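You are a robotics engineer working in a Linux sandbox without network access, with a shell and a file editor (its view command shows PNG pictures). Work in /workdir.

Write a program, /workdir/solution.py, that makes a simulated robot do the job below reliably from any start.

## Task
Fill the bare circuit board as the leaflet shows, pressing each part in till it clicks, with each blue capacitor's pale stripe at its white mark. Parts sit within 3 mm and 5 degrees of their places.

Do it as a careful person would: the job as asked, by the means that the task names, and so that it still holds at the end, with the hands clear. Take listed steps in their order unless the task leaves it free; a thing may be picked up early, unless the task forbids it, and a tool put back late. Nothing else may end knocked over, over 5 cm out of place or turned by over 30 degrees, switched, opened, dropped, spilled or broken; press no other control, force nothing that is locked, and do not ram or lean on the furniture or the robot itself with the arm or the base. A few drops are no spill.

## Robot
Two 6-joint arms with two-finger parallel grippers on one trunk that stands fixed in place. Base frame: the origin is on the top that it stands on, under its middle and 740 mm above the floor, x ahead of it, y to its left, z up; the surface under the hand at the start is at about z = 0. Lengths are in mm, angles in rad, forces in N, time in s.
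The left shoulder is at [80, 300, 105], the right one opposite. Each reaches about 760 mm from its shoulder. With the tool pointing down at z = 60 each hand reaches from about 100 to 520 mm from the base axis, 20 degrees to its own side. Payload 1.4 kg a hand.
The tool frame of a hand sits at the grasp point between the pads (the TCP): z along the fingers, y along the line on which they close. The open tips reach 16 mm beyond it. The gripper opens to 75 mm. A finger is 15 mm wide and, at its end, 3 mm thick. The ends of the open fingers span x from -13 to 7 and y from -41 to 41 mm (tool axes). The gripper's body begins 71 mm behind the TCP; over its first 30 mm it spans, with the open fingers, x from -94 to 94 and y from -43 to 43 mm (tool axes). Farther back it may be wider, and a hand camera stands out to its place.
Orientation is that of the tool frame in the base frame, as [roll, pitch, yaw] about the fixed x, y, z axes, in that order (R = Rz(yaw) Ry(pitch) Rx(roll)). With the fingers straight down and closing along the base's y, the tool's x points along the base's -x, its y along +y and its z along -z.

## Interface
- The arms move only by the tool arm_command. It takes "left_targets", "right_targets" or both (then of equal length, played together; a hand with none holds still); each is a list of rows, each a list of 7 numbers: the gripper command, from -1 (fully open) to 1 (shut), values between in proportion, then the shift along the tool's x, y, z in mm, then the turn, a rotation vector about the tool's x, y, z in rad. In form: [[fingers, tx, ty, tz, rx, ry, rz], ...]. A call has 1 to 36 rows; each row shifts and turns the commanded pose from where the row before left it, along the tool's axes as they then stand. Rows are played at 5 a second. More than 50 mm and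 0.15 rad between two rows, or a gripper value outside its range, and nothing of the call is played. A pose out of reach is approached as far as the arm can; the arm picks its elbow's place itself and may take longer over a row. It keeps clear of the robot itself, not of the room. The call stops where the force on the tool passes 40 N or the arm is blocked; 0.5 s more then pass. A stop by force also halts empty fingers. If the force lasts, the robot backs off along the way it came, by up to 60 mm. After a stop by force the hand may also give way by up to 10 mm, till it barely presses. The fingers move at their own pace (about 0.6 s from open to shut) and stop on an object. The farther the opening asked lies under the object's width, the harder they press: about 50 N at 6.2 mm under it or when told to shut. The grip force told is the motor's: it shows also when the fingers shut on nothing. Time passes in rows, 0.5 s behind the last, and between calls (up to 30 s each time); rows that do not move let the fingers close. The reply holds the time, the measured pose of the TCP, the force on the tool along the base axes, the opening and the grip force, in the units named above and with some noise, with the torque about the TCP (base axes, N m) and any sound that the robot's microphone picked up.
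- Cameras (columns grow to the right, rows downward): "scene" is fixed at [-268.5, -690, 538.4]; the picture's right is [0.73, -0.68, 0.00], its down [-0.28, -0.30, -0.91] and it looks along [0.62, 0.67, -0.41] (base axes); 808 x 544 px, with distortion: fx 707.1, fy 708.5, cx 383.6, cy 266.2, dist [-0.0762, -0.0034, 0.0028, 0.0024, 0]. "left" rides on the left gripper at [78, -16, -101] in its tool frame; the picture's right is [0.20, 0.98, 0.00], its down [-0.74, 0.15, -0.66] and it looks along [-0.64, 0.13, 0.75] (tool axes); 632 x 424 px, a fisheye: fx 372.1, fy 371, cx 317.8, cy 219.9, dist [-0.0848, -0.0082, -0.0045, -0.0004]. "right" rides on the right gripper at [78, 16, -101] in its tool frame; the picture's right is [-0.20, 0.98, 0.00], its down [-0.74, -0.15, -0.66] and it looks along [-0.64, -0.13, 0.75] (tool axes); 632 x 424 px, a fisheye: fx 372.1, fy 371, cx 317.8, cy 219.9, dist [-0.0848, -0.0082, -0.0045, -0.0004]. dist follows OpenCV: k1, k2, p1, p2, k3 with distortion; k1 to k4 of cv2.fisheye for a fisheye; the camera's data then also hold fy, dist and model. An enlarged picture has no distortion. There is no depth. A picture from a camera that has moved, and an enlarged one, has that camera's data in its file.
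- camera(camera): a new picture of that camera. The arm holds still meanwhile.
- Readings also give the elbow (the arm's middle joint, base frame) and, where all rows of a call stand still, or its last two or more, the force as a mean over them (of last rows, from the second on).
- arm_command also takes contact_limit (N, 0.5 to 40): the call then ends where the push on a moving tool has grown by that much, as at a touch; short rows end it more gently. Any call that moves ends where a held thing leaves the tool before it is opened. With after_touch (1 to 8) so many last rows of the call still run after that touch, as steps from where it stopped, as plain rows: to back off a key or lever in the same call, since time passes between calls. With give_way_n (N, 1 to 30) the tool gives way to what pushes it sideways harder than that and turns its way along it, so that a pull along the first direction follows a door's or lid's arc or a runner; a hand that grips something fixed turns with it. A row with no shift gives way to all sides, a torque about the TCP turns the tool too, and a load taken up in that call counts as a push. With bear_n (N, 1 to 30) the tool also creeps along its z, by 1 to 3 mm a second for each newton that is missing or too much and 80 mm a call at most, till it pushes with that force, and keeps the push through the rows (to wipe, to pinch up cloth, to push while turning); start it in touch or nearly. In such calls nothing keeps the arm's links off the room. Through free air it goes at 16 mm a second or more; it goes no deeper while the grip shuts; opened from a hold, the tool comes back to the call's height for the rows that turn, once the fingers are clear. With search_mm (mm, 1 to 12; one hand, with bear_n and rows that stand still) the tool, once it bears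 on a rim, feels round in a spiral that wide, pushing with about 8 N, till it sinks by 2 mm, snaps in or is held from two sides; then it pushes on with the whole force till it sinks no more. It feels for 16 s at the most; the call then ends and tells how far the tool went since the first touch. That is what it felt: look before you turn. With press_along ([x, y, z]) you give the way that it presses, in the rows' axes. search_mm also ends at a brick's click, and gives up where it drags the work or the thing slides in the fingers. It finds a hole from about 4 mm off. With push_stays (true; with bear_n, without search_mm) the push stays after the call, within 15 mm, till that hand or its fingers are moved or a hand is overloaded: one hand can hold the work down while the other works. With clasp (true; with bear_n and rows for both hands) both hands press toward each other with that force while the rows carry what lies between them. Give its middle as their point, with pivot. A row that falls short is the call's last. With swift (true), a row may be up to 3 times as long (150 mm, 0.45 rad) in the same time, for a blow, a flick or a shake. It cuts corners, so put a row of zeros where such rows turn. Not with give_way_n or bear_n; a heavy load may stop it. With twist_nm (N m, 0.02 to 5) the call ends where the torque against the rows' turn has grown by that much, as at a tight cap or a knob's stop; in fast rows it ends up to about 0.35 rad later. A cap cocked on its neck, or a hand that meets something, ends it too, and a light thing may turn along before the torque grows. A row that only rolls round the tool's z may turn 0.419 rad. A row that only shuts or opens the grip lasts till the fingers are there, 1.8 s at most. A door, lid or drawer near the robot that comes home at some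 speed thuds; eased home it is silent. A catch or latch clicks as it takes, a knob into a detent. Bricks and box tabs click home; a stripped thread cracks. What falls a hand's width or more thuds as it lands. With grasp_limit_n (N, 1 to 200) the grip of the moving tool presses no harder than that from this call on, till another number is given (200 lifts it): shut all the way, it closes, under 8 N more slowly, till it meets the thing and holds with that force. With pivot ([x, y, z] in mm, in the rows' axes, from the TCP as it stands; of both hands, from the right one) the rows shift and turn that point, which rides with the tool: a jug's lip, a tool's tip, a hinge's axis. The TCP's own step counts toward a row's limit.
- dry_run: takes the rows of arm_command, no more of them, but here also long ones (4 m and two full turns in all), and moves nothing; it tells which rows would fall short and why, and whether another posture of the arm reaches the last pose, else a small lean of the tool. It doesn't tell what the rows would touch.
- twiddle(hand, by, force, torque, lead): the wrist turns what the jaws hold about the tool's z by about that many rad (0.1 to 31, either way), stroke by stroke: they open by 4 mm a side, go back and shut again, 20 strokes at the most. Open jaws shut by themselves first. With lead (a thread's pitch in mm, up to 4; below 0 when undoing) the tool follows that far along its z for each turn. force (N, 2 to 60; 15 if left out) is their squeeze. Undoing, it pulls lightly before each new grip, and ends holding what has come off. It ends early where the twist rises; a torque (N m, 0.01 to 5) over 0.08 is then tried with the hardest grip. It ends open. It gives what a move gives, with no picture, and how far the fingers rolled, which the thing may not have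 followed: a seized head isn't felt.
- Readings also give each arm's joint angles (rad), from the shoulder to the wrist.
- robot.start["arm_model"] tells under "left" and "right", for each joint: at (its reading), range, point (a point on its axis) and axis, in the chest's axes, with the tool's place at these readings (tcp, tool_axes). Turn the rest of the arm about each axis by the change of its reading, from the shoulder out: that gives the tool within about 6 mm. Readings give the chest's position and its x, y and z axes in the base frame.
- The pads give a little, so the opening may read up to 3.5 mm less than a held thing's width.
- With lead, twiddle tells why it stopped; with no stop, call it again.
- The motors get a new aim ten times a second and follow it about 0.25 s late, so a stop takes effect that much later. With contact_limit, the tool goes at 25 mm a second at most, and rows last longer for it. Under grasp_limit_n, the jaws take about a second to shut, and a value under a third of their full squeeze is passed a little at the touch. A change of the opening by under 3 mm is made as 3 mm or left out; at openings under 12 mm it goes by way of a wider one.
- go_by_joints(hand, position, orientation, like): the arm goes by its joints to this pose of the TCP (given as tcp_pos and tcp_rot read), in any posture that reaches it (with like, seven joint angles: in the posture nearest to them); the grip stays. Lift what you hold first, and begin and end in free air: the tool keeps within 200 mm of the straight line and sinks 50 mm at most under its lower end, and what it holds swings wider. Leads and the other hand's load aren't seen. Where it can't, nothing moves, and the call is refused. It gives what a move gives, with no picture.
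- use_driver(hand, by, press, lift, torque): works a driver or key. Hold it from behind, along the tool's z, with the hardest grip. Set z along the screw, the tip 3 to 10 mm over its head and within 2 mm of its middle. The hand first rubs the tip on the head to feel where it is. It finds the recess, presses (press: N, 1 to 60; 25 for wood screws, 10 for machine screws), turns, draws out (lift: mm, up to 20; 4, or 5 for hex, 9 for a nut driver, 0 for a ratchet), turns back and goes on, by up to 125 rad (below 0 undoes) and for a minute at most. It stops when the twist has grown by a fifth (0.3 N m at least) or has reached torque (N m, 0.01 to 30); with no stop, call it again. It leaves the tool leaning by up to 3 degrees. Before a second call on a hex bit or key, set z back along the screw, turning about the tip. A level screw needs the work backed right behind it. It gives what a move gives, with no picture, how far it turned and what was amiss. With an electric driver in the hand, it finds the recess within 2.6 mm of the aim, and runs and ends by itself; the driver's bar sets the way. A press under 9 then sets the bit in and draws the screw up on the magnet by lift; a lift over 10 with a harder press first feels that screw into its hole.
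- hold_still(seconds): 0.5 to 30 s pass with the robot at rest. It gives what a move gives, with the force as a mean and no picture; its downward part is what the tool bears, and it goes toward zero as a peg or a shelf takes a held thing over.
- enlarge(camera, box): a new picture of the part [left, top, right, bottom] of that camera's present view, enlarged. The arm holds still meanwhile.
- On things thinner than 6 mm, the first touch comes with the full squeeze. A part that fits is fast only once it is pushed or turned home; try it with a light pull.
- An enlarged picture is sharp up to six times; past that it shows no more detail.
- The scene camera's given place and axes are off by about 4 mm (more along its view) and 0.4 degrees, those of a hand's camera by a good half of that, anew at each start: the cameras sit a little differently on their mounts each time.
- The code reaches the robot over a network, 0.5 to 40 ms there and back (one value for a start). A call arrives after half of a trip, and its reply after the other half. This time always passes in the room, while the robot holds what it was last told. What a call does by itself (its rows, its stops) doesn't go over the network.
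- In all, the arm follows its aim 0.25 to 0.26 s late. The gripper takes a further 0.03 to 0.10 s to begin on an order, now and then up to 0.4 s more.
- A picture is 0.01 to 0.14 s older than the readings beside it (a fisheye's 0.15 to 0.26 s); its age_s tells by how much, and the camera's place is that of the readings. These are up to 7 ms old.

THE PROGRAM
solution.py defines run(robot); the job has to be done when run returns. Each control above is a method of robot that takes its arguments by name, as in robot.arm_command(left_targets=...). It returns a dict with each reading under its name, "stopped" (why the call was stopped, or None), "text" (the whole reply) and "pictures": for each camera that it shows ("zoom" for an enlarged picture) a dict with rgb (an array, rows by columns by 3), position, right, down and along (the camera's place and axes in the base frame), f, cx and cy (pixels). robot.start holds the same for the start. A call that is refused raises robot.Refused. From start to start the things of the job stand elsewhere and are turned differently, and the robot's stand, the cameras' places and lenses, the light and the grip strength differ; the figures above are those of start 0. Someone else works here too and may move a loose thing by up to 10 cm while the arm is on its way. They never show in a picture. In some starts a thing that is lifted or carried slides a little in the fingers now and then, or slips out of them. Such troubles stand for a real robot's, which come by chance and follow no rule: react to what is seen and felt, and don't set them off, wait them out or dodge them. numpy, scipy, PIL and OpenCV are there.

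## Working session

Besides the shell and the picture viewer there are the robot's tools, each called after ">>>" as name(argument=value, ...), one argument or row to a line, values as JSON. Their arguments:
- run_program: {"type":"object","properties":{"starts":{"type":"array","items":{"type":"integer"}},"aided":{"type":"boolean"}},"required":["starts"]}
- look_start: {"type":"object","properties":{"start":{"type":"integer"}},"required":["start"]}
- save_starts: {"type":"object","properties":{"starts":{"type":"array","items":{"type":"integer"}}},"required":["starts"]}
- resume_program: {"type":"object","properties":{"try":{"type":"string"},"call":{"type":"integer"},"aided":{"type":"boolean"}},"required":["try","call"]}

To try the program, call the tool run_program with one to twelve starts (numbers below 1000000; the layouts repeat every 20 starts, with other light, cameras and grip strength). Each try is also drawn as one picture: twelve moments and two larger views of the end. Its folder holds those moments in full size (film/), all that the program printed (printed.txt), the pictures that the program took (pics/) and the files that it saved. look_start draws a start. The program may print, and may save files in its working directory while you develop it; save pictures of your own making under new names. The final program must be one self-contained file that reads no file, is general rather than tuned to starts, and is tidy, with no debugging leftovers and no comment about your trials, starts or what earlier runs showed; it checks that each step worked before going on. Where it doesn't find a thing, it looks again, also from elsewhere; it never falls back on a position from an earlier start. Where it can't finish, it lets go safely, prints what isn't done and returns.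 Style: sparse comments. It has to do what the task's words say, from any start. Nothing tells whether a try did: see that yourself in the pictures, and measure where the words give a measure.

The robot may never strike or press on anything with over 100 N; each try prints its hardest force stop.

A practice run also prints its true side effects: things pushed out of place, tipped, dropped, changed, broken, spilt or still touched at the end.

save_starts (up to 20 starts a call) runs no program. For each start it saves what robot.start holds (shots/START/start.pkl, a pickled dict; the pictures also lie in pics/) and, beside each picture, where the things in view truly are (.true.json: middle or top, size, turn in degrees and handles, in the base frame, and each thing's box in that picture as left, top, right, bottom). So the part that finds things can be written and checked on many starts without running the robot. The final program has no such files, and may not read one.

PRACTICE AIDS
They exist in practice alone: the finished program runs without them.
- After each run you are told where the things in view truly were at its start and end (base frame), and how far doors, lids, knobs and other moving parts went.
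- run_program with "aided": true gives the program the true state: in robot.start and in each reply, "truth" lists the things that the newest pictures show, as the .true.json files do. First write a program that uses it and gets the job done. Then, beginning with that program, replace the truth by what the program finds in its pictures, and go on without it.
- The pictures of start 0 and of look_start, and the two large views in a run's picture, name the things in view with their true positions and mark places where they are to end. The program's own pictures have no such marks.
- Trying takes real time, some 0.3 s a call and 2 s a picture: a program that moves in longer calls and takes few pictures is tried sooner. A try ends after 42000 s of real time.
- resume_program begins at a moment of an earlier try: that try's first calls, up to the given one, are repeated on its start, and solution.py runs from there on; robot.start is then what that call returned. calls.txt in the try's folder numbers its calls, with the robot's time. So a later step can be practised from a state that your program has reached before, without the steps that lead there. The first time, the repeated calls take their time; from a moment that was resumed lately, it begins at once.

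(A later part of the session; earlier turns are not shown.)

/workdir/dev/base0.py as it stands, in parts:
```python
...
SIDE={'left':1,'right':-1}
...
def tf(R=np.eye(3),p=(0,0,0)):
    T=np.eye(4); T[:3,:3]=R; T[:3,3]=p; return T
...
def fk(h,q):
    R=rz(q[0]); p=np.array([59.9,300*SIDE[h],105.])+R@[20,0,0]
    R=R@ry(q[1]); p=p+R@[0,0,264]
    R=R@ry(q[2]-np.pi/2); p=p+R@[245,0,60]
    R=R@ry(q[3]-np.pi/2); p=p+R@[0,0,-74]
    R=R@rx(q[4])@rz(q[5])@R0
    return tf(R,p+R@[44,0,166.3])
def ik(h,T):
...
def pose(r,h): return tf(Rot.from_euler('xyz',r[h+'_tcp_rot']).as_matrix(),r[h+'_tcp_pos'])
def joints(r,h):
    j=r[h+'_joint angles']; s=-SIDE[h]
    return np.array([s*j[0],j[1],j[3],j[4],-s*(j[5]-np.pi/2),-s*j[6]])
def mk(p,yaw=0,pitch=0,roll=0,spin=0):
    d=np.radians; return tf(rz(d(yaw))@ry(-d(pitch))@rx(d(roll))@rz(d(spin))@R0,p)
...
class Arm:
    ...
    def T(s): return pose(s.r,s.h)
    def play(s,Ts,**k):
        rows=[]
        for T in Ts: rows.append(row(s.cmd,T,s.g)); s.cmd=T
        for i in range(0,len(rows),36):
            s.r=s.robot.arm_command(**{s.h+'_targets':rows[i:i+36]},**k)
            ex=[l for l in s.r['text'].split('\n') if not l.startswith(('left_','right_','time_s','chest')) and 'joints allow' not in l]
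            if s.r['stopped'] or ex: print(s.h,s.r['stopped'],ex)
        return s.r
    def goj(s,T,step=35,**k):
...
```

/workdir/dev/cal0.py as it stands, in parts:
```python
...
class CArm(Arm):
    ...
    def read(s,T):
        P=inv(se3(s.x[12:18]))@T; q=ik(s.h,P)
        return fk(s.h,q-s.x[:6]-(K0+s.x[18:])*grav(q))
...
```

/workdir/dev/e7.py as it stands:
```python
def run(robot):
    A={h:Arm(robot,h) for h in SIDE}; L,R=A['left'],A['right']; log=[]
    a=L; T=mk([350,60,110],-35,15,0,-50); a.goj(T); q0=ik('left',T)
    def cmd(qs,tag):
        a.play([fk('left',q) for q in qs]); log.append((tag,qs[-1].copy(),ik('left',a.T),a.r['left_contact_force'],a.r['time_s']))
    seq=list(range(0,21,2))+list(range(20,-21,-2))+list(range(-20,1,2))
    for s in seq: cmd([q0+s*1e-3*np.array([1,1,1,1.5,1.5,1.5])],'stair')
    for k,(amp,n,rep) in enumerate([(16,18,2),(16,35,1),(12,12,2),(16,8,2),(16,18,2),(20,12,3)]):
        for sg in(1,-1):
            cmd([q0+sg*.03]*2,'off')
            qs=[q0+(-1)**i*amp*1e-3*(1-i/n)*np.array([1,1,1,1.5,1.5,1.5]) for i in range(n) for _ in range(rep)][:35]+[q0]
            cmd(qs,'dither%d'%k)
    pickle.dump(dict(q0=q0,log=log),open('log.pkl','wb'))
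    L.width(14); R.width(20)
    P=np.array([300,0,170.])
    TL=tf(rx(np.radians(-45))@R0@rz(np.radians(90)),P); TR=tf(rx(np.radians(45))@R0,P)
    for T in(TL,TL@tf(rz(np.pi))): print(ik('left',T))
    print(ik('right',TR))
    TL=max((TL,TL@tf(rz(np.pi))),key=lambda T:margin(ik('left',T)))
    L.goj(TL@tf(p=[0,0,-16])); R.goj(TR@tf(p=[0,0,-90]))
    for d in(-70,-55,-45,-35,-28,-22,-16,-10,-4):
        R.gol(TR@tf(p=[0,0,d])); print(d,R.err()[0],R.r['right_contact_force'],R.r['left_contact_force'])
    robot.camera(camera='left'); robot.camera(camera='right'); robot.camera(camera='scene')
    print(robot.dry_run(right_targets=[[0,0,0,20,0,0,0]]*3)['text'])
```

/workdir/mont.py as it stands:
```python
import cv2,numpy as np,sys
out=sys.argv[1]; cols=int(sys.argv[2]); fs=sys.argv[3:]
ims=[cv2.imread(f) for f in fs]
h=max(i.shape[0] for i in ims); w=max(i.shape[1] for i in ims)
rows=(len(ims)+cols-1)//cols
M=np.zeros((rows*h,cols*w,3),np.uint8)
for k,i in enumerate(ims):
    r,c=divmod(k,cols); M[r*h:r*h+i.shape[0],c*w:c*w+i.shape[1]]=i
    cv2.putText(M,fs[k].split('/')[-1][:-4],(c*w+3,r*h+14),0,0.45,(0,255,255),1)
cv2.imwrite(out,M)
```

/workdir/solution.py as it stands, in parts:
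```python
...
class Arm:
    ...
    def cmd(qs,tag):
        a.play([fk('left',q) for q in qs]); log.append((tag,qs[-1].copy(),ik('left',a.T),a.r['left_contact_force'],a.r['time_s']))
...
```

```bash
cd /workdir && sed -i "s/'time_s','chest'/'time_s','chest','head pan'/" dev/base0.py && sed -i "s/cmd(\[q0+sg\*.03\]\*2,'off')/cmd([q0+sg*.015,q0+sg*.03],'off'); cmd([q0+sg*.015,q0+sg*.005],'back')/; s/(20,12,3)/(10,12,3)/; s/(16,18,2),(16,35,1),(12,12,2),(16,8,2),(16,18,2)/(14,18,2),(14,35,1),(10,17,2),(14,8,2),(10,35,1)/" dev/e7.py && cat dev/base0.py dev/e7.py > solution.py; head -12 /tmp/ps.txt
```

```text
%CPU   RSS CMD
 0.2 12820 /process_api --firecracker-init --addr 0.0.0.0:2024 --max-ws-buffer-size 32768 --block-local-connections --log-vsock-port 5002 --control-vs
 0.0     0 [kworker/1:0-virtio_vsock]
%CPU   RSS CMD
 0.2 13152 /process_api --firecracker-init --addr 0.0.0.0:2024 --max-ws-buffer-size 32768 --block-local-connections --log-vsock-port 5002 --control-vs
 0.0     0 [kworker/1:0-virtio_vsock]
%CPU   RSS CMD
 0.2 13152 /process_api --firecracker-init --addr 0.0.0.0:2024 --max-ws-buffer-size 32768 --block-local-connections --log-vsock-port 5002 --control-vs
 0.0     0 [kworker/1:0-virtio_vsock]
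```

>>> run_program(
  starts=[8,3],
  aided=true,
)

```text
start 8: the program ran to its end; ended at 153 s after 97 calls; force stops 0; side effects: none; picture: runs/015_start8/film.png
truly, at the start (base frame, mm): cartridge fuse middle [546.0, -221.0, 20.0], turned -33.0 degrees; red header middle [198.0, 16.0, 5.0], turned 26.0 degrees; film capacitor middle [429.0, 227.0, 21.0], turned -171.0 degrees; film capacitor middle [362.0, -254.0, 21.0], turned 6.0 degrees; power relay middle [193.0, 215.0, 14.0], turned 78.0 degrees; cement resistor middle [193.0, 126.0, 5.0], turned 1.0 degrees; cement resistor middle [522.0, 125.0, 20.0], turned -4.0 degrees; finned rectifier middle [395.0, -286.0, 14.0], turned 10.0 degrees; ring choke middle [472.0, -285.0, 17.0], turned -47.0 degrees; electrolytic capacitor middle [543.0, 281.0, 31.0], turned 28.0 degrees; electrolytic capacitor middle [488.0, 190.0, 45.0], turned -90.0 degrees; electrolytic capacitor middle [502.0, -168.0, 30.0], turned -63.0 degrees; electrolytic capacitor middle [528.0, -299.0, 15.0], turned -102.0 degrees; bare board middle [403.0, 30.0, 38.0], turned -90.0 degrees; board kit pallet middle [493.0, 30.0, 20.0], turned -90.0 degrees; leaflet middle [664.0, 30.0, 148.0], turned -90.0 degrees
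truly, at the end (base frame, mm): cartridge fuse middle [546.0, -221.0, 20.0], turned -33.0 degrees; white header middle [562.0, 301.0, 20.0], turned -56.0 degrees; red header middle [198.0, 16.0, 5.0], turned 26.0 degrees; film capacitor middle [362.0, -254.0, 21.0], turned 6.0 degrees; power relay middle [193.0, 215.0, 14.0], turned 78.0 degrees; cement resistor middle [193.0, 126.0, 5.0], turned 1.0 degrees; cement resistor middle [522.0, 125.0, 20.0], turned -4.0 degrees; finned rectifier middle [395.0, -286.0, 14.0], turned 10.0 degrees; ring choke middle [472.0, -285.0, 17.0], turned -47.0 degrees; electrolytic capacitor middle [543.0, 281.0, 31.0], turned 28.0 degrees; electrolytic capacitor middle [488.0, 190.0, 45.0], turned -90.0 degrees; electrolytic capacitor middle [502.0, -168.0, 30.0], turned -63.0 degrees; electrolytic capacitor middle [528.0, -299.0, 15.0], turned -102.0 degrees; bare board middle [403.0, 30.0, 38.0], turned -90.0 degrees; board kit pallet middle [493.0, 30.0, 20.0], turned -90.0 degrees; leaflet middle [664.0, 30.0, 148.0], turned -90.0 degrees
[-0.73  0.03  1.73  0.79 -0.56 -0.67]
[-0.56 -0.07  2.07  0.66 -0.64  2.3 ]
[ 0.57  0.12  1.75  0.78  0.64 -0.74]
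-70 [ 0.7 -1.2 -0.3] [0.4, -0.8, 1.2] [0.8, -1.0, -0.9]
-55 [ 0.7  -1.71  2.21] [0.5, -1.1, 0.4] [0.0, -0.2, 0.1]
-45 [-0.4  -1.28  1.78] [1.0, 0.6, 1.0] [-0.3, -0.8, 1.1]
-35 [ 0.1  -3.15  4.15] [-0.8, -0.6, 0.0] [0.5, 0.4, 1.2]
-28 [ 0.  -3.8  6.5] [0.4, -1.4, 0.7] [1.3, 0.0, 0.7]
-22 [-0.4  -3.94  7.54] [1.5, -2.3, 2.4] [1.9, 1.9, 1.1]
-16 [-0.7  -4.69  7.99] [0.4, -2.4, 2.9] [1.9, 1.5, 0.6]
-10 [-0.9  -5.53  9.43] [0.0, -3.0, 2.2] [1.3, 2.1, -0.5]
-4 [-0.7  -6.17 10.87] [-0.8, -4.6, 3.2] [1.1, 3.1, -0.8]
every row is in reach

start 3: the program ran to its end; ended at 154 s after 97 calls; force stops 0; side effects: none; picture: runs/015_start3/film.png
truly, at the start (base frame, mm): cartridge fuse middle [250.0, -303.0, 20.0], turned 29.0 degrees; white header middle [405.0, 199.0, 22.0], turned 84.0 degrees; red header middle [345.0, 144.0, 20.0], turned 107.0 degrees; film capacitor middle [378.0, 110.0, 21.0], turned -97.0 degrees; film capacitor middle [427.0, -257.0, 21.0], turned -56.0 degrees; power relay middle [401.0, 300.0, 14.0], turned -16.0 degrees; cement resistor middle [553.0, 275.0, 20.0], turned 172.0 degrees; cement resistor middle [588.0, 211.0, 20.0], turned 103.0 degrees; finned rectifier middle [506.0, -41.0, 23.0], turned 136.0 degrees; ring choke middle [471.0, -313.0, 25.0], turned -58.0 degrees; electrolytic capacitor middle [443.0, 125.0, 31.0], turned -169.0 degrees; electrolytic capacitor middle [501.0, 29.0, 31.0], turned 87.0 degrees; electrolytic capacitor middle [447.0, -197.0, 31.0], turned 48.0 degrees; electrolytic capacitor middle [575.0, -274.0, 31.0], turned 94.0 degrees; bare board middle [403.0, -20.0, 38.0], turned -90.0 degrees; board kit pallet middle [493.0, -20.0, 20.0], turned -90.0 degrees
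truly, at the end (base frame, mm): cartridge fuse middle [250.0, -303.0, 20.0], turned 29.0 degrees; white header middle [405.0, 199.0, 22.0], turned 84.0 degrees; red header middle [345.0, 144.0, 20.0], turned 107.0 degrees; film capacitor middle [378.0, 110.0, 21.0], turned -97.0 degrees; film capacitor middle [427.0, -257.0, 21.0], turned -56.0 degrees; power relay middle [401.0, 300.0, 14.0], turned -16.0 degrees; cement resistor middle [553.0, 275.0, 20.0], turned 172.0 degrees; cement resistor middle [588.0, 211.0, 20.0], turned 103.0 degrees; finned rectifier middle [506.0, -41.0, 23.0], turned 136.0 degrees; ring choke middle [471.0, -313.0, 25.0], turned -58.0 degrees; electrolytic capacitor middle [443.0, 125.0, 31.0], turned -169.0 degrees; electrolytic capacitor middle [501.0, 29.0, 31.0], turned 87.0 degrees; electrolytic capacitor middle [447.0, -197.0, 31.0], turned 48.0 degrees; electrolytic capacitor middle [575.0, -274.0, 31.0], turned 94.0 degrees; bare board middle [403.0, -20.0, 38.0], turned -90.0 degrees; board kit pallet middle [493.0, -20.0, 20.0], turned -90.0 degrees
[-0.73  0.03  1.73  0.79 -0.56 -0.67]
[-0.56 -0.07  2.07  0.66 -0.64  2.3 ]
[ 0.57  0.12  1.75  0.78  0.64 -0.74]
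-70 [ 1.2 -0.5  4. ] [0.0, -1.0, 0.1] [0.5, 0.0, 0.3]
-55 [ 1.   -0.51  4.21] [0.2, 0.0, -0.6] [0.0, 0.4, 1.0]
-45 [ 0.1  -0.78  3.08] [0.2, -0.4, 0.6] [0.5, -0.2, -0.2]
-35 [0.9  0.15 3.15] [2.2, 0.3, 0.9] [0.7, -0.9, 1.3]
-28 [ 1.9 -0.2  3.2] [1.2, 0.8, 1.2] [-0.4, -0.8, -0.2]
-22 [ 1.   -1.44  5.64] [0.9, -1.7, 1.6] [0.7, 0.0, -0.6]
-16 [ 0.8  -2.49  6.09] [0.2, 0.0, 1.7] [2.0, -0.6, 0.7]
-10 [ 1.   -3.03  8.43] [0.8, -2.1, 1.5] [0.3, -0.1, -0.3]
-4 [ 0.8  -3.37  9.87] [-0.6, -3.9, 1.6] [0.7, 3.0, -1.2]
every row is in reach
```

```bash
cd /workdir && ls runs/015_start8/pics; python3 mont.py a.png 3 runs/015_start8/pics/*_{left,right,scene}.png >/dev/null; python3 - <<'E'
import pickle,numpy as np
np.set_printoptions(precision=1,suppress=True,linewidth=170)
for s in (8,3):
    d=pickle.load(open(f'/workdir/runs/015_start{s}/log.pkl','rb')); q0=d['q0']
    for tag,c,q,F,t in d['log']:
        if tag in('off','back'): continue
        if s==8 or tag!='stair': print(tag,round((c-q0)[0]*1e3),(q-q0)*1e3)
E
```

```text
000_left.json
000_left.png
000_right.json
000_right.png
000_scene.json
000_scene.png
113_left.json
113_left.png
114_right.json
114_right.png
115_scene.json
115_scene.png
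stair 0 [-0.5  7.3 -2.9  3.3 -2.2  6.9]
stair 2 [ 1.6  3.3  7.1 -2.7 -2.7  4.9]
stair 4 [ 3.8  2.5  7.9  3.5 -3.1  2. ]
stair 6 [4.9 4.2 5.4 6.5 6.1 4.6]
stair 8 [ 8.4  5.2  4.3 11.1  7.9  7.5]
stair 10 [ 9.   8.8  8.3 18.7 12.3  9.9]
stair 12 [ 8.7  7.3 10.6 16.3 16.5 11.9]
stair 14 [ 9.3  8.7 14.6 17.  19.7 15.4]
stair 16 [12.8 12.1 14.1 21.1 23.8 20.9]
stair 18 [14.8 16.2 14.1 29.5 25.8 25.8]
stair 20 [15.  16.  22.  27.2 27.9 28.1]
stair 20 [17.3 15.3 23.3 26.6 27.8 27.8]
stair 18 [17.8 16.3 21.7 28.2 25.8 25.4]
stair 16 [16.5 15.5 17.5 26.7 23.3 27.4]
stair 14 [14.  15.7 16.1 20.6 23.2 23.5]
stair 12 [14.  16.2 14.5 21.1 18.2 20.1]
stair 10 [12.7 14.  15.5 18.1 19.7 18.5]
stair 8 [11.7 12.6 12.6 12.  15.  18.9]
stair 6 [ 8.9  9.3  8.4  9.8 11.8 10.9]
stair 4 [ 7.7  9.4  3.3 10.4 10.6 10.6]
stair 2 [5.9 8.2 5.  4.4 7.3 4.3]
stair 0 [ 2.9  1.4  6.3 -1.6  3.7  4. ]
stair -2 [-3.6  2.4  4.1 -1.1  5.8  3.2]
stair -4 [-3.3 -0.5  6.2 -7.7  1.4  1.3]
stair -6 [-4.7 -1.5  0.4 -7.8 -2.6 -7. ]
stair -8 [ -7.8  -4.3  -1.5 -12.4  -5.8  -7.4]
stair -10 [ -8.7  -8.2   0.3 -18.9  -9.6  -6.8]
stair -12 [ -9.6 -11.4  -0.4 -22.  -15.7 -16.2]
stair -14 [-10.1 -10.8 -11.4 -20.  -17.2 -17.3]
stair -16 [-15.5 -10.5 -13.3 -22.7 -19.  -19. ]
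stair -18 [-12.4 -13.5 -10.9 -31.6 -25.1 -22.8]
stair -20 [-18.9 -11.5 -17.7 -29.6 -25.7 -24.8]
stair -20 [-18.9 -11.5 -17.7 -29.6 -25.7 -24.8]
stair -18 [-18.2 -13.3 -18.2 -29.4 -25.3 -26.2]
stair -16 [-17.3 -13.4 -15.  -28.8 -21.4 -25.3]
stair -14 [-13.5 -14.4 -11.7 -22.7 -22.5 -23.2]
stair -12 [-15.5 -13.7 -12.5 -21.5 -16.4 -20.3]
stair -10 [-12.3 -14.  -11.8 -21.4 -18.6 -20.2]
stair -8 [-11.8 -11.4  -6.8 -17.5 -14.3 -19. ]
stair -6 [ -7.5 -10.4  -5.5 -14.8 -15.1 -13.8]
stair -4 [ -6.1  -7.   -1.9  -8.4 -12.  -13.4]
stair -2 [-4.1 -6.1 -2.3 -7.1 -8.5 -6. ]
stair 0 [-1.6 -1.1  0.7  1.2 -5.8 -5.8]
dither0 0 [ 0.4  2.7  0.6  0.1 -1.8  1.5]
dither0 0 [ 1.   2.2 -3.8  3.2  2.9 -0.6]
dither1 0 [ 1.7  2.4  2.1 -1.2 -2.2  0.1]
dither1 0 [-0.7  3.5 -0.8  2.4  2.  -0.2]
dither2 0 [ 2.   1.3  2.  -1.3 -1.  -1.2]
dither2 0 [ 2.7 -0.8  5.5 -1.5 -2.7 -1.8]
dither3 0 [ 1.4  1.5  0.2 -3.2 -0.  -1.3]
dither3 0 [ 1.3  1.7 -5.   5.1 -1.5 -3.4]
dither4 0 [ 3.1  2.9 -4.6  5.6 -3.5 -2.1]
dither4 0 [ 2.1  2.4 -1.8  4.3 -0.7  0.5]
dither5 0 [ 2.7  2.  -4.1  5.6  0.6 -0.2]
dither5 0 [ 1.3  1.5  0.1  2.   2.8 -3.2]
dither0 0 [-1.9 -5.9 10.  -5.9  3.9 -0.4]
dither0 0 [-0.9 -0.3  0.9  1.5 -0.5  0.7]
dither1 0 [ 0.9  0.3  1.   2.2 -0.2 -3.3]
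dither1 0 [ 1.7 -1.2  2.   1.2 -1.1 -1.8]
dither2 0 [ 2.9 -2.6  8.2 -6.4 -0.9 -1.7]
dither2 0 [ 1.2 -0.2 -0.9  1.7  0.  -3.3]
dither3 0 [ 3.6 -0.5 -0.9  3.2 -2.1 -5.6]
dither3 0 [-1.1  1.2 -3.5  4.2 -1.4 -2.9]
dither4 0 [ 1.4 -0.8  1.4  3.6 -0.6 -1.8]
dither4 0 [ 0.6  0.1 -2.   4.1  1.4 -3.1]
dither5 0 [-0.1  2.3 -4.1  4.2  4.4 -2.8]
dither5 0 [ 1.2  2.1 -2.6  2.7  1.3 -3.7]
```

View /workdir/a.png

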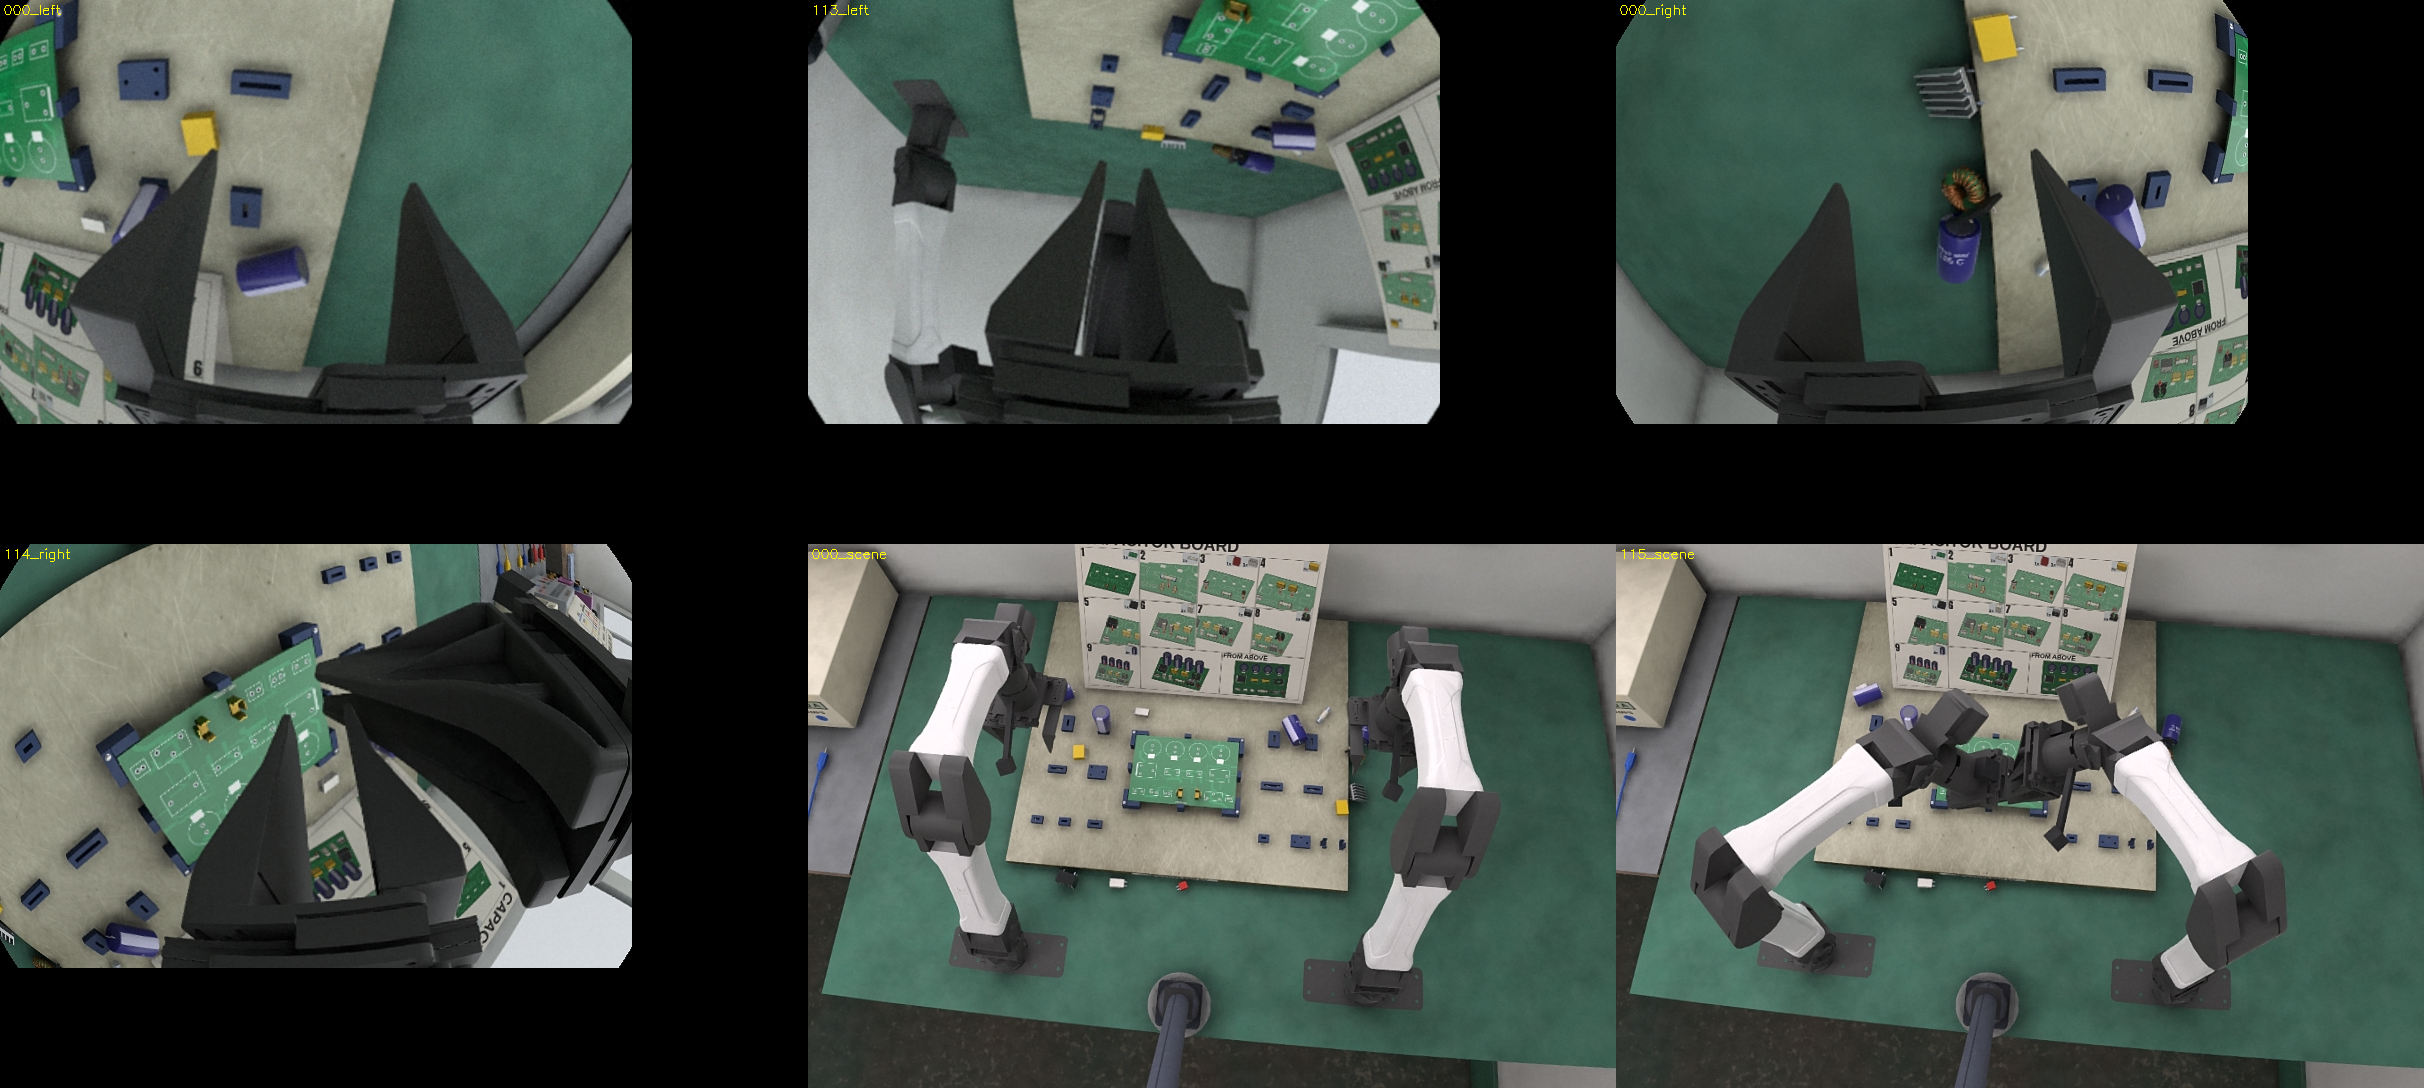

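```bash
cd /workdir && ls runs/015_start8; sed -n 3,6p runs/015_start8/calls.txt | cut -c1-400; python3 - <<'E'
exec(open('/workdir/dev/base0.py').read())
E=[]
for s in range(20):
    r=pickle.load(open(f'/workdir/shots/{s}/start.pkl','rb'))
    for h in SIDE:
        A=fk(h,joints(r,h)); B=pose(r,h); p=r['pictures'][h]; C=np.array([p['right'],p['down'],p['along']]).T
        E.append(np.r_[Rot.from_matrix(A[:3,:3].T@B[:3,:3]).as_rotvec()*1e3,Rot.from_matrix(A[:3,:3].T@C).as_rotvec()*1e3,Rot.from_matrix(B[:3,:3].T@C).as_rotvec()*1e3,A[:3,:3].T@(p['position']-A[:3,3])])
E=np.array(E); print(E[::2].std(0),E[1::2].std(0),sep='\n'); print(r['left_tcp_pos'],r['left_tcp_rot'],r['left_joint angles'],r['left_elbow'],p['position'],p['right'])
print([k for k in r]); print(r['arm_model']['left'])
E
```

```text
calls.txt
film
film.png
log.pkl
pics
printed.txt
solution.py
3 4.2 s arm_command
4 4.9 s arm_command
5 5.6 s arm_command
6 6.3 s arm_command
[0.52 1.12 0.99 1.05 1.67 1.1  1.08 1.34 0.86 0.16 0.18 0.18]
[0.68 1.2  0.87 1.37 1.59 1.03 1.08 1.6  0.93 0.17 0.22 0.22]
[393.0, 297.4, 110.3] [-3.14, -0.028, 3.141] [0.007, 0.436, 0.0, 1.356, 1.379, 1.569, 0.007] [190.9, 299.0, 344.0] [ 321.  -280.6  224.8] [ 0.21  0.98 -0.  ]
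['stopped', 'text', 'time_s', 'left_tcp_pos', 'left_tcp_rot', 'left_contact_force', 'left_ft_torque', 'left_width', 'left_finger_force', 'left_joint angles', 'left_elbow', 'right_tcp_pos', 'right_tcp_rot', 'right_contact_force', 'right_ft_torque', 'right_width', 'right_finger_force', 'right_joint angles', 'right_elbow', 'chest position', 'chest axes', 'pictures', 'arm_model']
{'at': [0.00628, 0.43581, 0.0, 1.3563, 1.37811, 1.5694, 0.00681], 'range': [[-2.58309, 3.01942], [-1.53589, 2.05949], [0.0, 0.0], [0.03491, 3.05433], [-1.53589, 1.53589], [0.03491, 3.10669], [-2.05949, 2.05949]], 'point': [[60.0, 300.0, -40.9], [80.0, 299.8, 0.0], [80.0, 299.8, 0.0], [191.5, 299.1, 239.3], [443.7, 297.6, 244.1], [481.0, 297.4, 169.0], [440.5, 297.6, 134.8]], 'axis': [[0.0, 0.0, -1.0], [0.0063, 1.0, 0.0], [0.0, 0.0, 0.0], [0.0063, 1.0, 0.0], [0.0063, 1.0, 0.0], [0.9996, -0.0063, -0.0286], [0.0286, 0.0012, 0.9996]], 'slides': [False, False, False, False, False, False, False], 'tcp': [392.8, 297.4, 5.2], 'tool_axes': [[-0.9996, -0.0005, 0.0286], [-0.0005, 1.0, -0.0012], [-0.0286, -0.0012, -0.9996]]}
```

```bash
cd /workdir && cat > dev/e8.py <<'E'
def run(robot):
    a=Arm(robot,'left'); log=[]
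    T=mk([350,60,110],-35,15,0,-50); a.goj(T)
    def rec(tag): log.append((tag,a.cmd.copy(),a.T,joints(a.r,'left'),a.r['left_contact_force'],a.r['time_s']))
    rec('go')
    for i in range(5): a.play([a.cmd]); rec('zero')
    for i in range(3): a.r=robot.hold_still(seconds=2); rec('hold')
    for ax in range(3):
        for s in [.4]*14+[-.4]*14:
            a.play([tf(p=np.eye(3)[ax]*s)@a.cmd]); rec('step%d'%ax)
    for s in [.4]*10+[-.4]*10:
        a.play([tf(p=[0,0,s*k/8])@a.cmd for k in range(1,9)]+[tf(p=[0,0,s])@a.cmd]*3); rec('slow')
    for s in [3,-3,3,-3]:
        a.play([tf(p=[0,0,s])@a.cmd]); rec('big')
        a.play([a.cmd]); rec('zero')
    pickle.dump(log,open('log.pkl','wb'))
E
cat dev/base0.py dev/e8.py > solution.py
```

```text
(no output)
```

>>> run_program(
  starts=[8],
  aided=true,
)

```text
start 8: the program ran to its end; ended at 134 s after 121 calls; force stops 0; side effects: none; picture: runs/016_start8/film.png
truly, at the start (base frame, mm): cartridge fuse middle [546.0, -221.0, 20.0], turned -33.0 degrees; red header middle [198.0, 16.0, 5.0], turned 26.0 degrees; film capacitor middle [429.0, 227.0, 21.0], turned -171.0 degrees; film capacitor middle [362.0, -254.0, 21.0], turned 6.0 degrees; power relay middle [193.0, 215.0, 14.0], turned 78.0 degrees; cement resistor middle [193.0, 126.0, 5.0], turned 1.0 degrees; cement resistor middle [522.0, 125.0, 20.0], turned -4.0 degrees; finned rectifier middle [395.0, -286.0, 14.0], turned 10.0 degrees; ring choke middle [472.0, -285.0, 17.0], turned -47.0 degrees; electrolytic capacitor middle [543.0, 281.0, 31.0], turned 28.0 degrees; electrolytic capacitor middle [488.0, 190.0, 45.0], turned -90.0 degrees; electrolytic capacitor middle [502.0, -168.0, 30.0], turned -63.0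 degrees; electrolytic capacitor middle [528.0, -299.0, 15.0], turned -102.0 degrees; bare board middle [403.0, 30.0, 38.0], turned -90.0 degrees; board kit pallet middle [493.0, 30.0, 20.0], turned -90.0 degrees; leaflet middle [664.0, 30.0, 148.0], turned -90.0 degrees
truly, at the end (base frame, mm): cartridge fuse middle [546.0, -221.0, 20.0], turned -33.0 degrees; white header middle [562.0, 301.0, 20.0], turned -56.0 degrees; red header middle [198.0, 16.0, 5.0], turned 26.0 degrees; film capacitor middle [429.0, 227.0, 21.0], turned -171.0 degrees; film capacitor middle [362.0, -254.0, 21.0], turned 6.0 degrees; power relay middle [193.0, 215.0, 14.0], turned 78.0 degrees; cement resistor middle [193.0, 126.0, 5.0], turned 1.0 degrees; cement resistor middle [522.0, 125.0, 20.0], turned -4.0 degrees; finned rectifier middle [395.0, -286.0, 14.0], turned 10.0 degrees; ring choke middle [472.0, -285.0, 17.0], turned -47.0 degrees; electrolytic capacitor middle [543.0, 281.0, 31.0], turned 28.0 degrees; electrolytic capacitor middle [488.0, 190.0, 45.0], turned -90.0 degrees; electrolytic capacitor middle [502.0, -168.0, 30.0], turned -63.0 degrees; electrolytic capacitor middle [528.0, -299.0, 15.0], turned -102.0 degrees; bare board middle [403.0, 30.0, 38.0], turned -90.0 degrees; board kit pallet middle [493.0, 30.0, 20.0], turned -90.0 degrees
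```

```bash
cd /workdir && python3 - <<'E'
exec(open('/workdir/dev/base0.py').read())
np.set_printoptions(precision=1,suppress=True,linewidth=170,floatmode='fixed',sign=' ')
log=pickle.load(open('runs/016_start8/log.pkl','rb')); T0=log[0][1]; q0=ik('left',T0)
for tag,c,T,q,F,t in log: print(tag,(c-T0)[:3,3],(T-T0)[:3,3],np.round((q-ik('left',c))*1e3).astype(int))
E
```

```text
go [ 0.0  0.0  0.0] [ 0.2  0.2 -1.3] [ 0  6 -2  2  2  7]
zero [ 0.0  0.0  0.0] [ 0.2 -0.0 -1.4] [ 0  6 -4  2  0  3]
zero [ 0.0  0.0  0.0] [ 0.2 -0.0 -1.4] [ 0  6 -4  2  0  3]
zero [ 0.0  0.0  0.0] [ 0.2 -0.0 -1.4] [ 0  6 -4  2  0  3]
zero [ 0.0  0.0  0.0] [ 0.2 -0.0 -1.4] [ 0  6 -4  2  0  3]
zero [ 0.0  0.0  0.0] [ 0.2 -0.0 -1.4] [ 0  6 -4  2  0  3]
hold [ 0.0  0.0  0.0] [ 0.2 -0.0 -1.4] [ 0  6 -4  2  0  3]
hold [ 0.0  0.0  0.0] [ 0.2 -0.0 -1.4] [ 0  6 -4  2  0  3]
hold [ 0.0  0.0  0.0] [ 0.2 -0.0 -1.4] [ 0  6 -4  2  0  3]
step0 [ 0.4  0.0  0.0] [ 0.4  0.2 -1.4] [ 1  5 -3  2  0  3]
step0 [ 0.8  0.0  0.0] [ 0.4  0.2 -1.4] [ 0  4 -1  2  0  4]
step0 [ 1.2  0.0  0.0] [ 0.7  0.5 -1.4] [-1  3  0  1  0  2]
step0 [ 1.6  0.0  0.0] [ 0.7  0.5 -1.4] [-1  2  2  1  1  3]
step0 [ 2.0  0.0  0.0] [ 0.7  0.5 -1.4] [-2  0  3  1  1  3]
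step0 [ 2.4  0.0  0.0] [ 0.7  0.5 -1.4] [-3 -1  5  1  1  4]
step0 [ 2.8  0.0  0.0] [ 1.5  0.8 -1.5] [-3 -2  6  0  1  1]
step0 [ 3.2  0.0  0.0] [ 2.0  0.5 -1.0] [-1 -1  5  0  1  2]
step0 [ 3.6  0.0  0.0] [ 2.1  0.4 -0.9] [-2 -2  7  0  2  2]
step0 [ 4.0  0.0  0.0] [ 2.1  0.4 -0.9] [-3 -3  8 -1  2  3]
step0 [ 4.4  0.0  0.0] [ 2.1  0.4 -0.9] [-4 -4 10 -1  2  4]
step0 [ 4.8  0.0  0.0] [ 4.1  0.1  0.5] [-2 -3  2  1  2  2]
step0 [ 5.2  0.0  0.0] [ 4.0 -0.0  0.4] [-3 -4  4  0  2  2]
step0 [ 5.6  0.0  0.0] [ 4.5  0.3  0.0] [-4 -4  4  0  3  3]
step0 [ 5.2  0.0  0.0] [ 4.4  0.2  0.1] [-3 -2  3  0  2  2]
step0 [ 4.8  0.0  0.0] [ 4.4  0.2  0.0] [-2 -1  1  1  2  2]
step0 [ 4.4  0.0  0.0] [ 3.0 -0.8 -0.2] [-6  0  1  1  4  1]
step0 [ 4.0  0.0  0.0] [ 3.8  0.2 -0.2] [-1  1 -1  1  2  0]
step0 [ 3.6  0.0  0.0] [ 3.0 -0.5  0.0] [-4  0  0  2  2 -1]
step0 [ 3.2  0.0  0.0] [ 3.5 -0.0 -0.2] [-1  3 -4  2  1 -1]
step0 [ 2.8  0.0  0.0] [ 3.5 -0.0 -0.2] [-1  4 -5  2  1 -2]
step0 [ 2.4  0.0  0.0] [ 3.1 -0.4 -0.2] [ 0  5 -6  3  1 -3]
step0 [ 2.0  0.0  0.0] [ 2.5 -0.9 -0.8] [-1  6 -4  3  1 -4]
step0 [ 1.6  0.0  0.0] [ 2.9 -0.4 -0.6] [ 2  8 -5  3  1 -4]
step0 [ 1.2  0.0  0.0] [ 2.3 -0.8 -0.3] [-1  7 -7  3  0 -2]
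step0 [ 0.8  0.0  0.0] [ 2.0 -0.1 -1.3] [ 1  8 -6  4  0 -3]
step0 [ 0.4  0.0  0.0] [ 0.8  0.5 -1.2] [ 1  5 -3  4  0 -4]
step0 [ 0.0  0.0  0.0] [ 0.8  0.5 -1.2] [ 2  8 -4  4  0 -4]
step1 [ 0.0  0.4  0.0] [ 0.8  0.5 -1.2] [ 1  9 -5  5  0 -4]
step1 [ 0.0  0.8  0.0] [ 0.5  1.0 -1.5] [ 0  8 -5  5  0 -3]
step1 [ 0.0  1.2  0.0] [ 0.5  1.0 -1.5] [-1  9 -6  5  0 -2]
step1 [ 0.0  1.6  0.0] [-0.1  2.0 -1.6] [ 0  5 -1  2  1 -1]
step1 [ 0.0  2.0  0.0] [ 0.0  2.1 -1.6] [-1  6 -2  4  1 -1]
step1 [ 0.0  2.4  0.0] [ 0.0  2.1 -1.6] [-2  8 -4  5  1  0]
step1 [ 0.0  2.8  0.0] [ 0.0  2.8 -0.9] [-1  6 -4  3  1  1]
step1 [ 0.0  3.2  0.0] [ 0.0  2.8 -0.9] [-1  7 -5  5  1  2]
step1 [ 0.0  3.6  0.0] [-0.1  3.4 -1.2] [-2  8 -5  4  2  2]
step1 [ 0.0  4.0  0.0] [-0.1  3.4 -1.2] [-3  9 -6  4  2  3]
step1 [ 0.0  4.4  0.0] [ 0.0  3.5 -0.6] [-4  6 -8  4  2  2]
step1 [ 0.0  4.8  0.0] [-0.5  4.9 -0.6] [-3  4 -4  5  2  2]
step1 [ 0.0  5.2  0.0] [-0.8  4.6 -0.8] [-3  5 -6  5  2  2]
step1 [ 0.0  5.6  0.0] [-1.0  5.2 -0.7] [-4  4 -3  5  3  3]
step1 [ 0.0  5.2  0.0] [-1.0  5.1 -0.8] [-3  3 -2  5  2  2]
step1 [ 0.0  4.8  0.0] [-1.2  4.9 -0.8] [-5  2  0  5  2  2]
step1 [ 0.0  4.4  0.0] [-1.2  4.9 -0.8] [-4  1  1  4  2  1]
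step1 [ 0.0  4.0  0.0] [-1.3  4.8 -0.7] [-3  0  3  4  2  0]
step1 [ 0.0  3.6  0.0] [-1.3  4.8 -0.8] [-2  1  2  4  2  0]
step1 [ 0.0  3.2  0.0] [-1.3  4.8 -0.8] [-1  0  4  3  1  0]
step1 [ 0.0  2.8  0.0] [-1.3  4.0 -0.5] [-3 -1  3  3  1 -1]
step1 [ 0.0  2.4  0.0] [-1.3  4.0 -0.5] [-2 -2  4  3  1 -2]
step1 [ 0.0  2.0  0.0] [-1.3  4.0 -0.5] [-1 -4  6  2  1 -3]
step1 [ 0.0  1.6  0.0] [-1.0  3.0  0.5] [ 0 -5  4  2  1 -3]
step1 [ 0.0  1.2  0.0] [-1.0  3.1  0.5] [ 0 -6  6  1  0 -4]
step1 [ 0.0  0.8  0.0] [-1.2  2.5  0.0] [ 0 -5  7  1  0 -3]
step1 [ 0.0  0.4  0.0] [-0.4  2.1  0.0] [ 2 -3  5  1  0 -4]
step1 [ 0.0  0.0  0.0] [-0.7  1.6  0.1] [ 2 -6  6  0  0 -2]
step2 [ 0.0  0.0  0.4] [-0.7  1.7  0.1] [ 2 -6  8 -1  0 -2]
step2 [ 0.0  0.0  0.8] [-0.7  1.7  0.1] [ 2 -6  9 -3  0 -2]
step2 [ 0.0  0.0  1.2] [-0.1  0.6  1.2] [ 0 -2  4  0  0 -2]
step2 [ 0.0  0.0  1.6] [ 0.0  0.7  1.1] [ 2 -2  4 -2  0 -2]
step2 [ 0.0  0.0  2.0] [ 0.0  0.7  1.1] [ 2 -2  6 -3  0 -2]
step2 [ 0.0  0.0  2.4] [ 0.3  0.5  2.2] [ 2 -2  3 -2  0 -2]
step2 [ 0.0  0.0  2.8] [ 0.3  0.5  2.2] [ 2 -2  5 -4  0 -2]
step2 [ 0.0  0.0  3.2] [ 0.7  0.1  3.6] [ 2 -1  1 -1  0 -2]
step2 [ 0.0  0.0  3.6] [ 0.6  0.2  3.6] [ 2 -2  3 -3  0 -2]
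step2 [ 0.0  0.0  4.0] [ 0.6  0.2  3.6] [ 2 -2  4 -4  0 -2]
step2 [ 0.0  0.0  4.4] [ 0.0  0.8  3.9] [ 2 -2  4 -3  0 -2]
step2 [ 0.0  0.0  4.8] [ 0.5  0.4  4.6] [ 2 -1  2 -3  0 -2]
step2 [ 0.0  0.0  5.2] [ 0.5  0.4  4.6] [ 2 -2  4 -4  0 -2]
step2 [ 0.0  0.0  5.6] [ 0.4  0.4  5.7] [ 2 -2  2 -2  0 -2]
step2 [ 0.0  0.0  5.2] [ 0.3  0.2  5.7] [ 0 -2  0  0  0 -2]
step2 [ 0.0  0.0  4.8] [ 0.4  0.3  5.7] [ 2 -2 -2  1  0 -2]
step2 [ 0.0  0.0  4.4] [ 0.4  0.3  5.7] [ 2 -2 -3  3  0 -2]
step2 [ 0.0  0.0  4.0] [ 0.6  0.2  5.6] [ 2 -1 -5  5  0 -2]
step2 [ 0.0  0.0  3.6] [ 0.6  0.2  5.6] [ 2 -1 -6  6  0 -2]
step2 [ 0.0  0.0  3.2] [ 0.7  0.4  4.7] [ 2 -1 -4  4  0 -2]
step2 [ 0.0  0.0  2.8] [ 0.7  0.3  4.8] [ 2 -1 -5  5  0 -2]
step2 [ 0.0  0.0  2.4] [ 0.7  0.3  4.8] [ 2 -1 -7  7  0 -2]
step2 [ 0.0  0.0  2.0] [ 0.0  0.3  3.6] [ 0 -2 -3  6  0 -2]
step2 [ 0.0  0.0  1.6] [ 0.0  0.3  3.6] [ 0 -2 -5  7  0 -2]
step2 [ 0.0  0.0  1.2] [-0.1 -0.1  3.5] [ 0 -1 -6  7  0 -2]
step2 [ 0.0  0.0  0.8] [ 0.4  0.3  2.7] [ 2 -2 -5  4  0 -2]
step2 [ 0.0  0.0  0.4] [ 0.4  0.3  2.7] [ 2 -2 -6  6  0 -2]
step2 [ 0.0  0.0  0.0] [ 0.4  0.3  1.8] [ 2 -1 -6  6  0 -2]
slow [ 0.0  0.0  0.4] [ 0.4  0.3  1.8] [ 2 -1 -4  5  0 -2]
slow [ 0.0  0.0  0.8] [ 0.4  0.3  1.8] [ 2 -1 -3  3  0 -2]
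slow [ 0.0  0.0  1.2] [ 0.4  0.3  1.8] [ 2 -1 -1  2  0 -2]
slow [ 0.0  0.0  1.6] [ 0.4  0.3  1.8] [ 2 -1  0  0  0 -2]
slow [ 0.0  0.0  2.0] [ 0.4  0.3  1.8] [ 2 -1  2 -1  0 -2]
slow [ 0.0  0.0  2.4] [ 0.4  0.3  1.8] [ 2 -1  3 -3  0 -2]
slow [ 0.0  0.0  2.8] [ 0.4  0.3  1.8] [ 2 -1  5 -5  0 -2]
slow [ 0.0  0.0  3.2] [ 0.4  0.3  1.8] [ 2 -1  6 -6  0 -2]
slow [ 0.0  0.0  3.6] [ 0.4  0.3  1.8] [ 2 -1  8 -8  0 -2]
slow [ 0.0  0.0  4.0] [ 0.4  0.3  1.8] [ 2 -1  9 -9  0 -2]
slow [ 0.0  0.0  3.6] [ 0.4  0.3  1.8] [ 2 -1  8 -8  0 -2]
slow [ 0.0  0.0  3.2] [ 0.4  0.3  1.8] [ 2 -1  6 -6  0 -2]
slow [ 0.0  0.0  2.8] [ 0.4  0.3  1.8] [ 2 -1  5 -5  0 -2]
slow [ 0.0  0.0  2.4] [ 0.4  0.3  1.8] [ 2 -1  3 -3  0 -2]
slow [ 0.0  0.0  2.0] [ 0.4  0.3  1.8] [ 2 -1  2 -1  0 -2]
slow [ 0.0  0.0  1.6] [ 0.4  0.3  1.8] [ 2 -1  0  0  0 -2]
slow [ 0.0  0.0  1.2] [ 0.4  0.3  1.8] [ 2 -1 -1  2  0 -2]
slow [ 0.0  0.0  0.8] [ 0.4  0.3  1.8] [ 2 -1 -3  3  0 -2]
slow [ 0.0  0.0  0.4] [ 0.4  0.3  1.8] [ 2 -1 -4  5  0 -2]
slow [ 0.0  0.0  0.0] [ 0.4  0.3  1.8] [ 2 -1 -6  6  0 -2]
big [ 0.0  0.0  3.0] [-0.6  0.5  2.6] [ 0 -2  4  0  0  0]
zero [ 0.0  0.0  3.0] [-0.5  0.6  2.5] [ 0 -2  4  0  0 -2]
big [ 0.0  0.0  0.0] [ 0.4 -0.4  1.6] [ 0 -2 -4  2  0 -2]
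zero [ 0.0  0.0  0.0] [ 0.4 -0.3  1.4] [ 0 -1 -4  2  0 -2]
big [ 0.0  0.0  3.0] [-0.1  0.6  2.0] [ 0 -1  6 -2  0 -2]
zero [ 0.0  0.0  3.0] [-0.1  0.6  1.9] [ 0 -1  6 -2  0 -2]
big [ 0.0  0.0  0.0] [ 0.4  0.3  1.5] [ 0 -1 -4  4  0 -2]
zero [ 0.0  0.0  0.0] [ 0.4  0.3  1.5] [ 2 -1 -4  4  0 -2]
```

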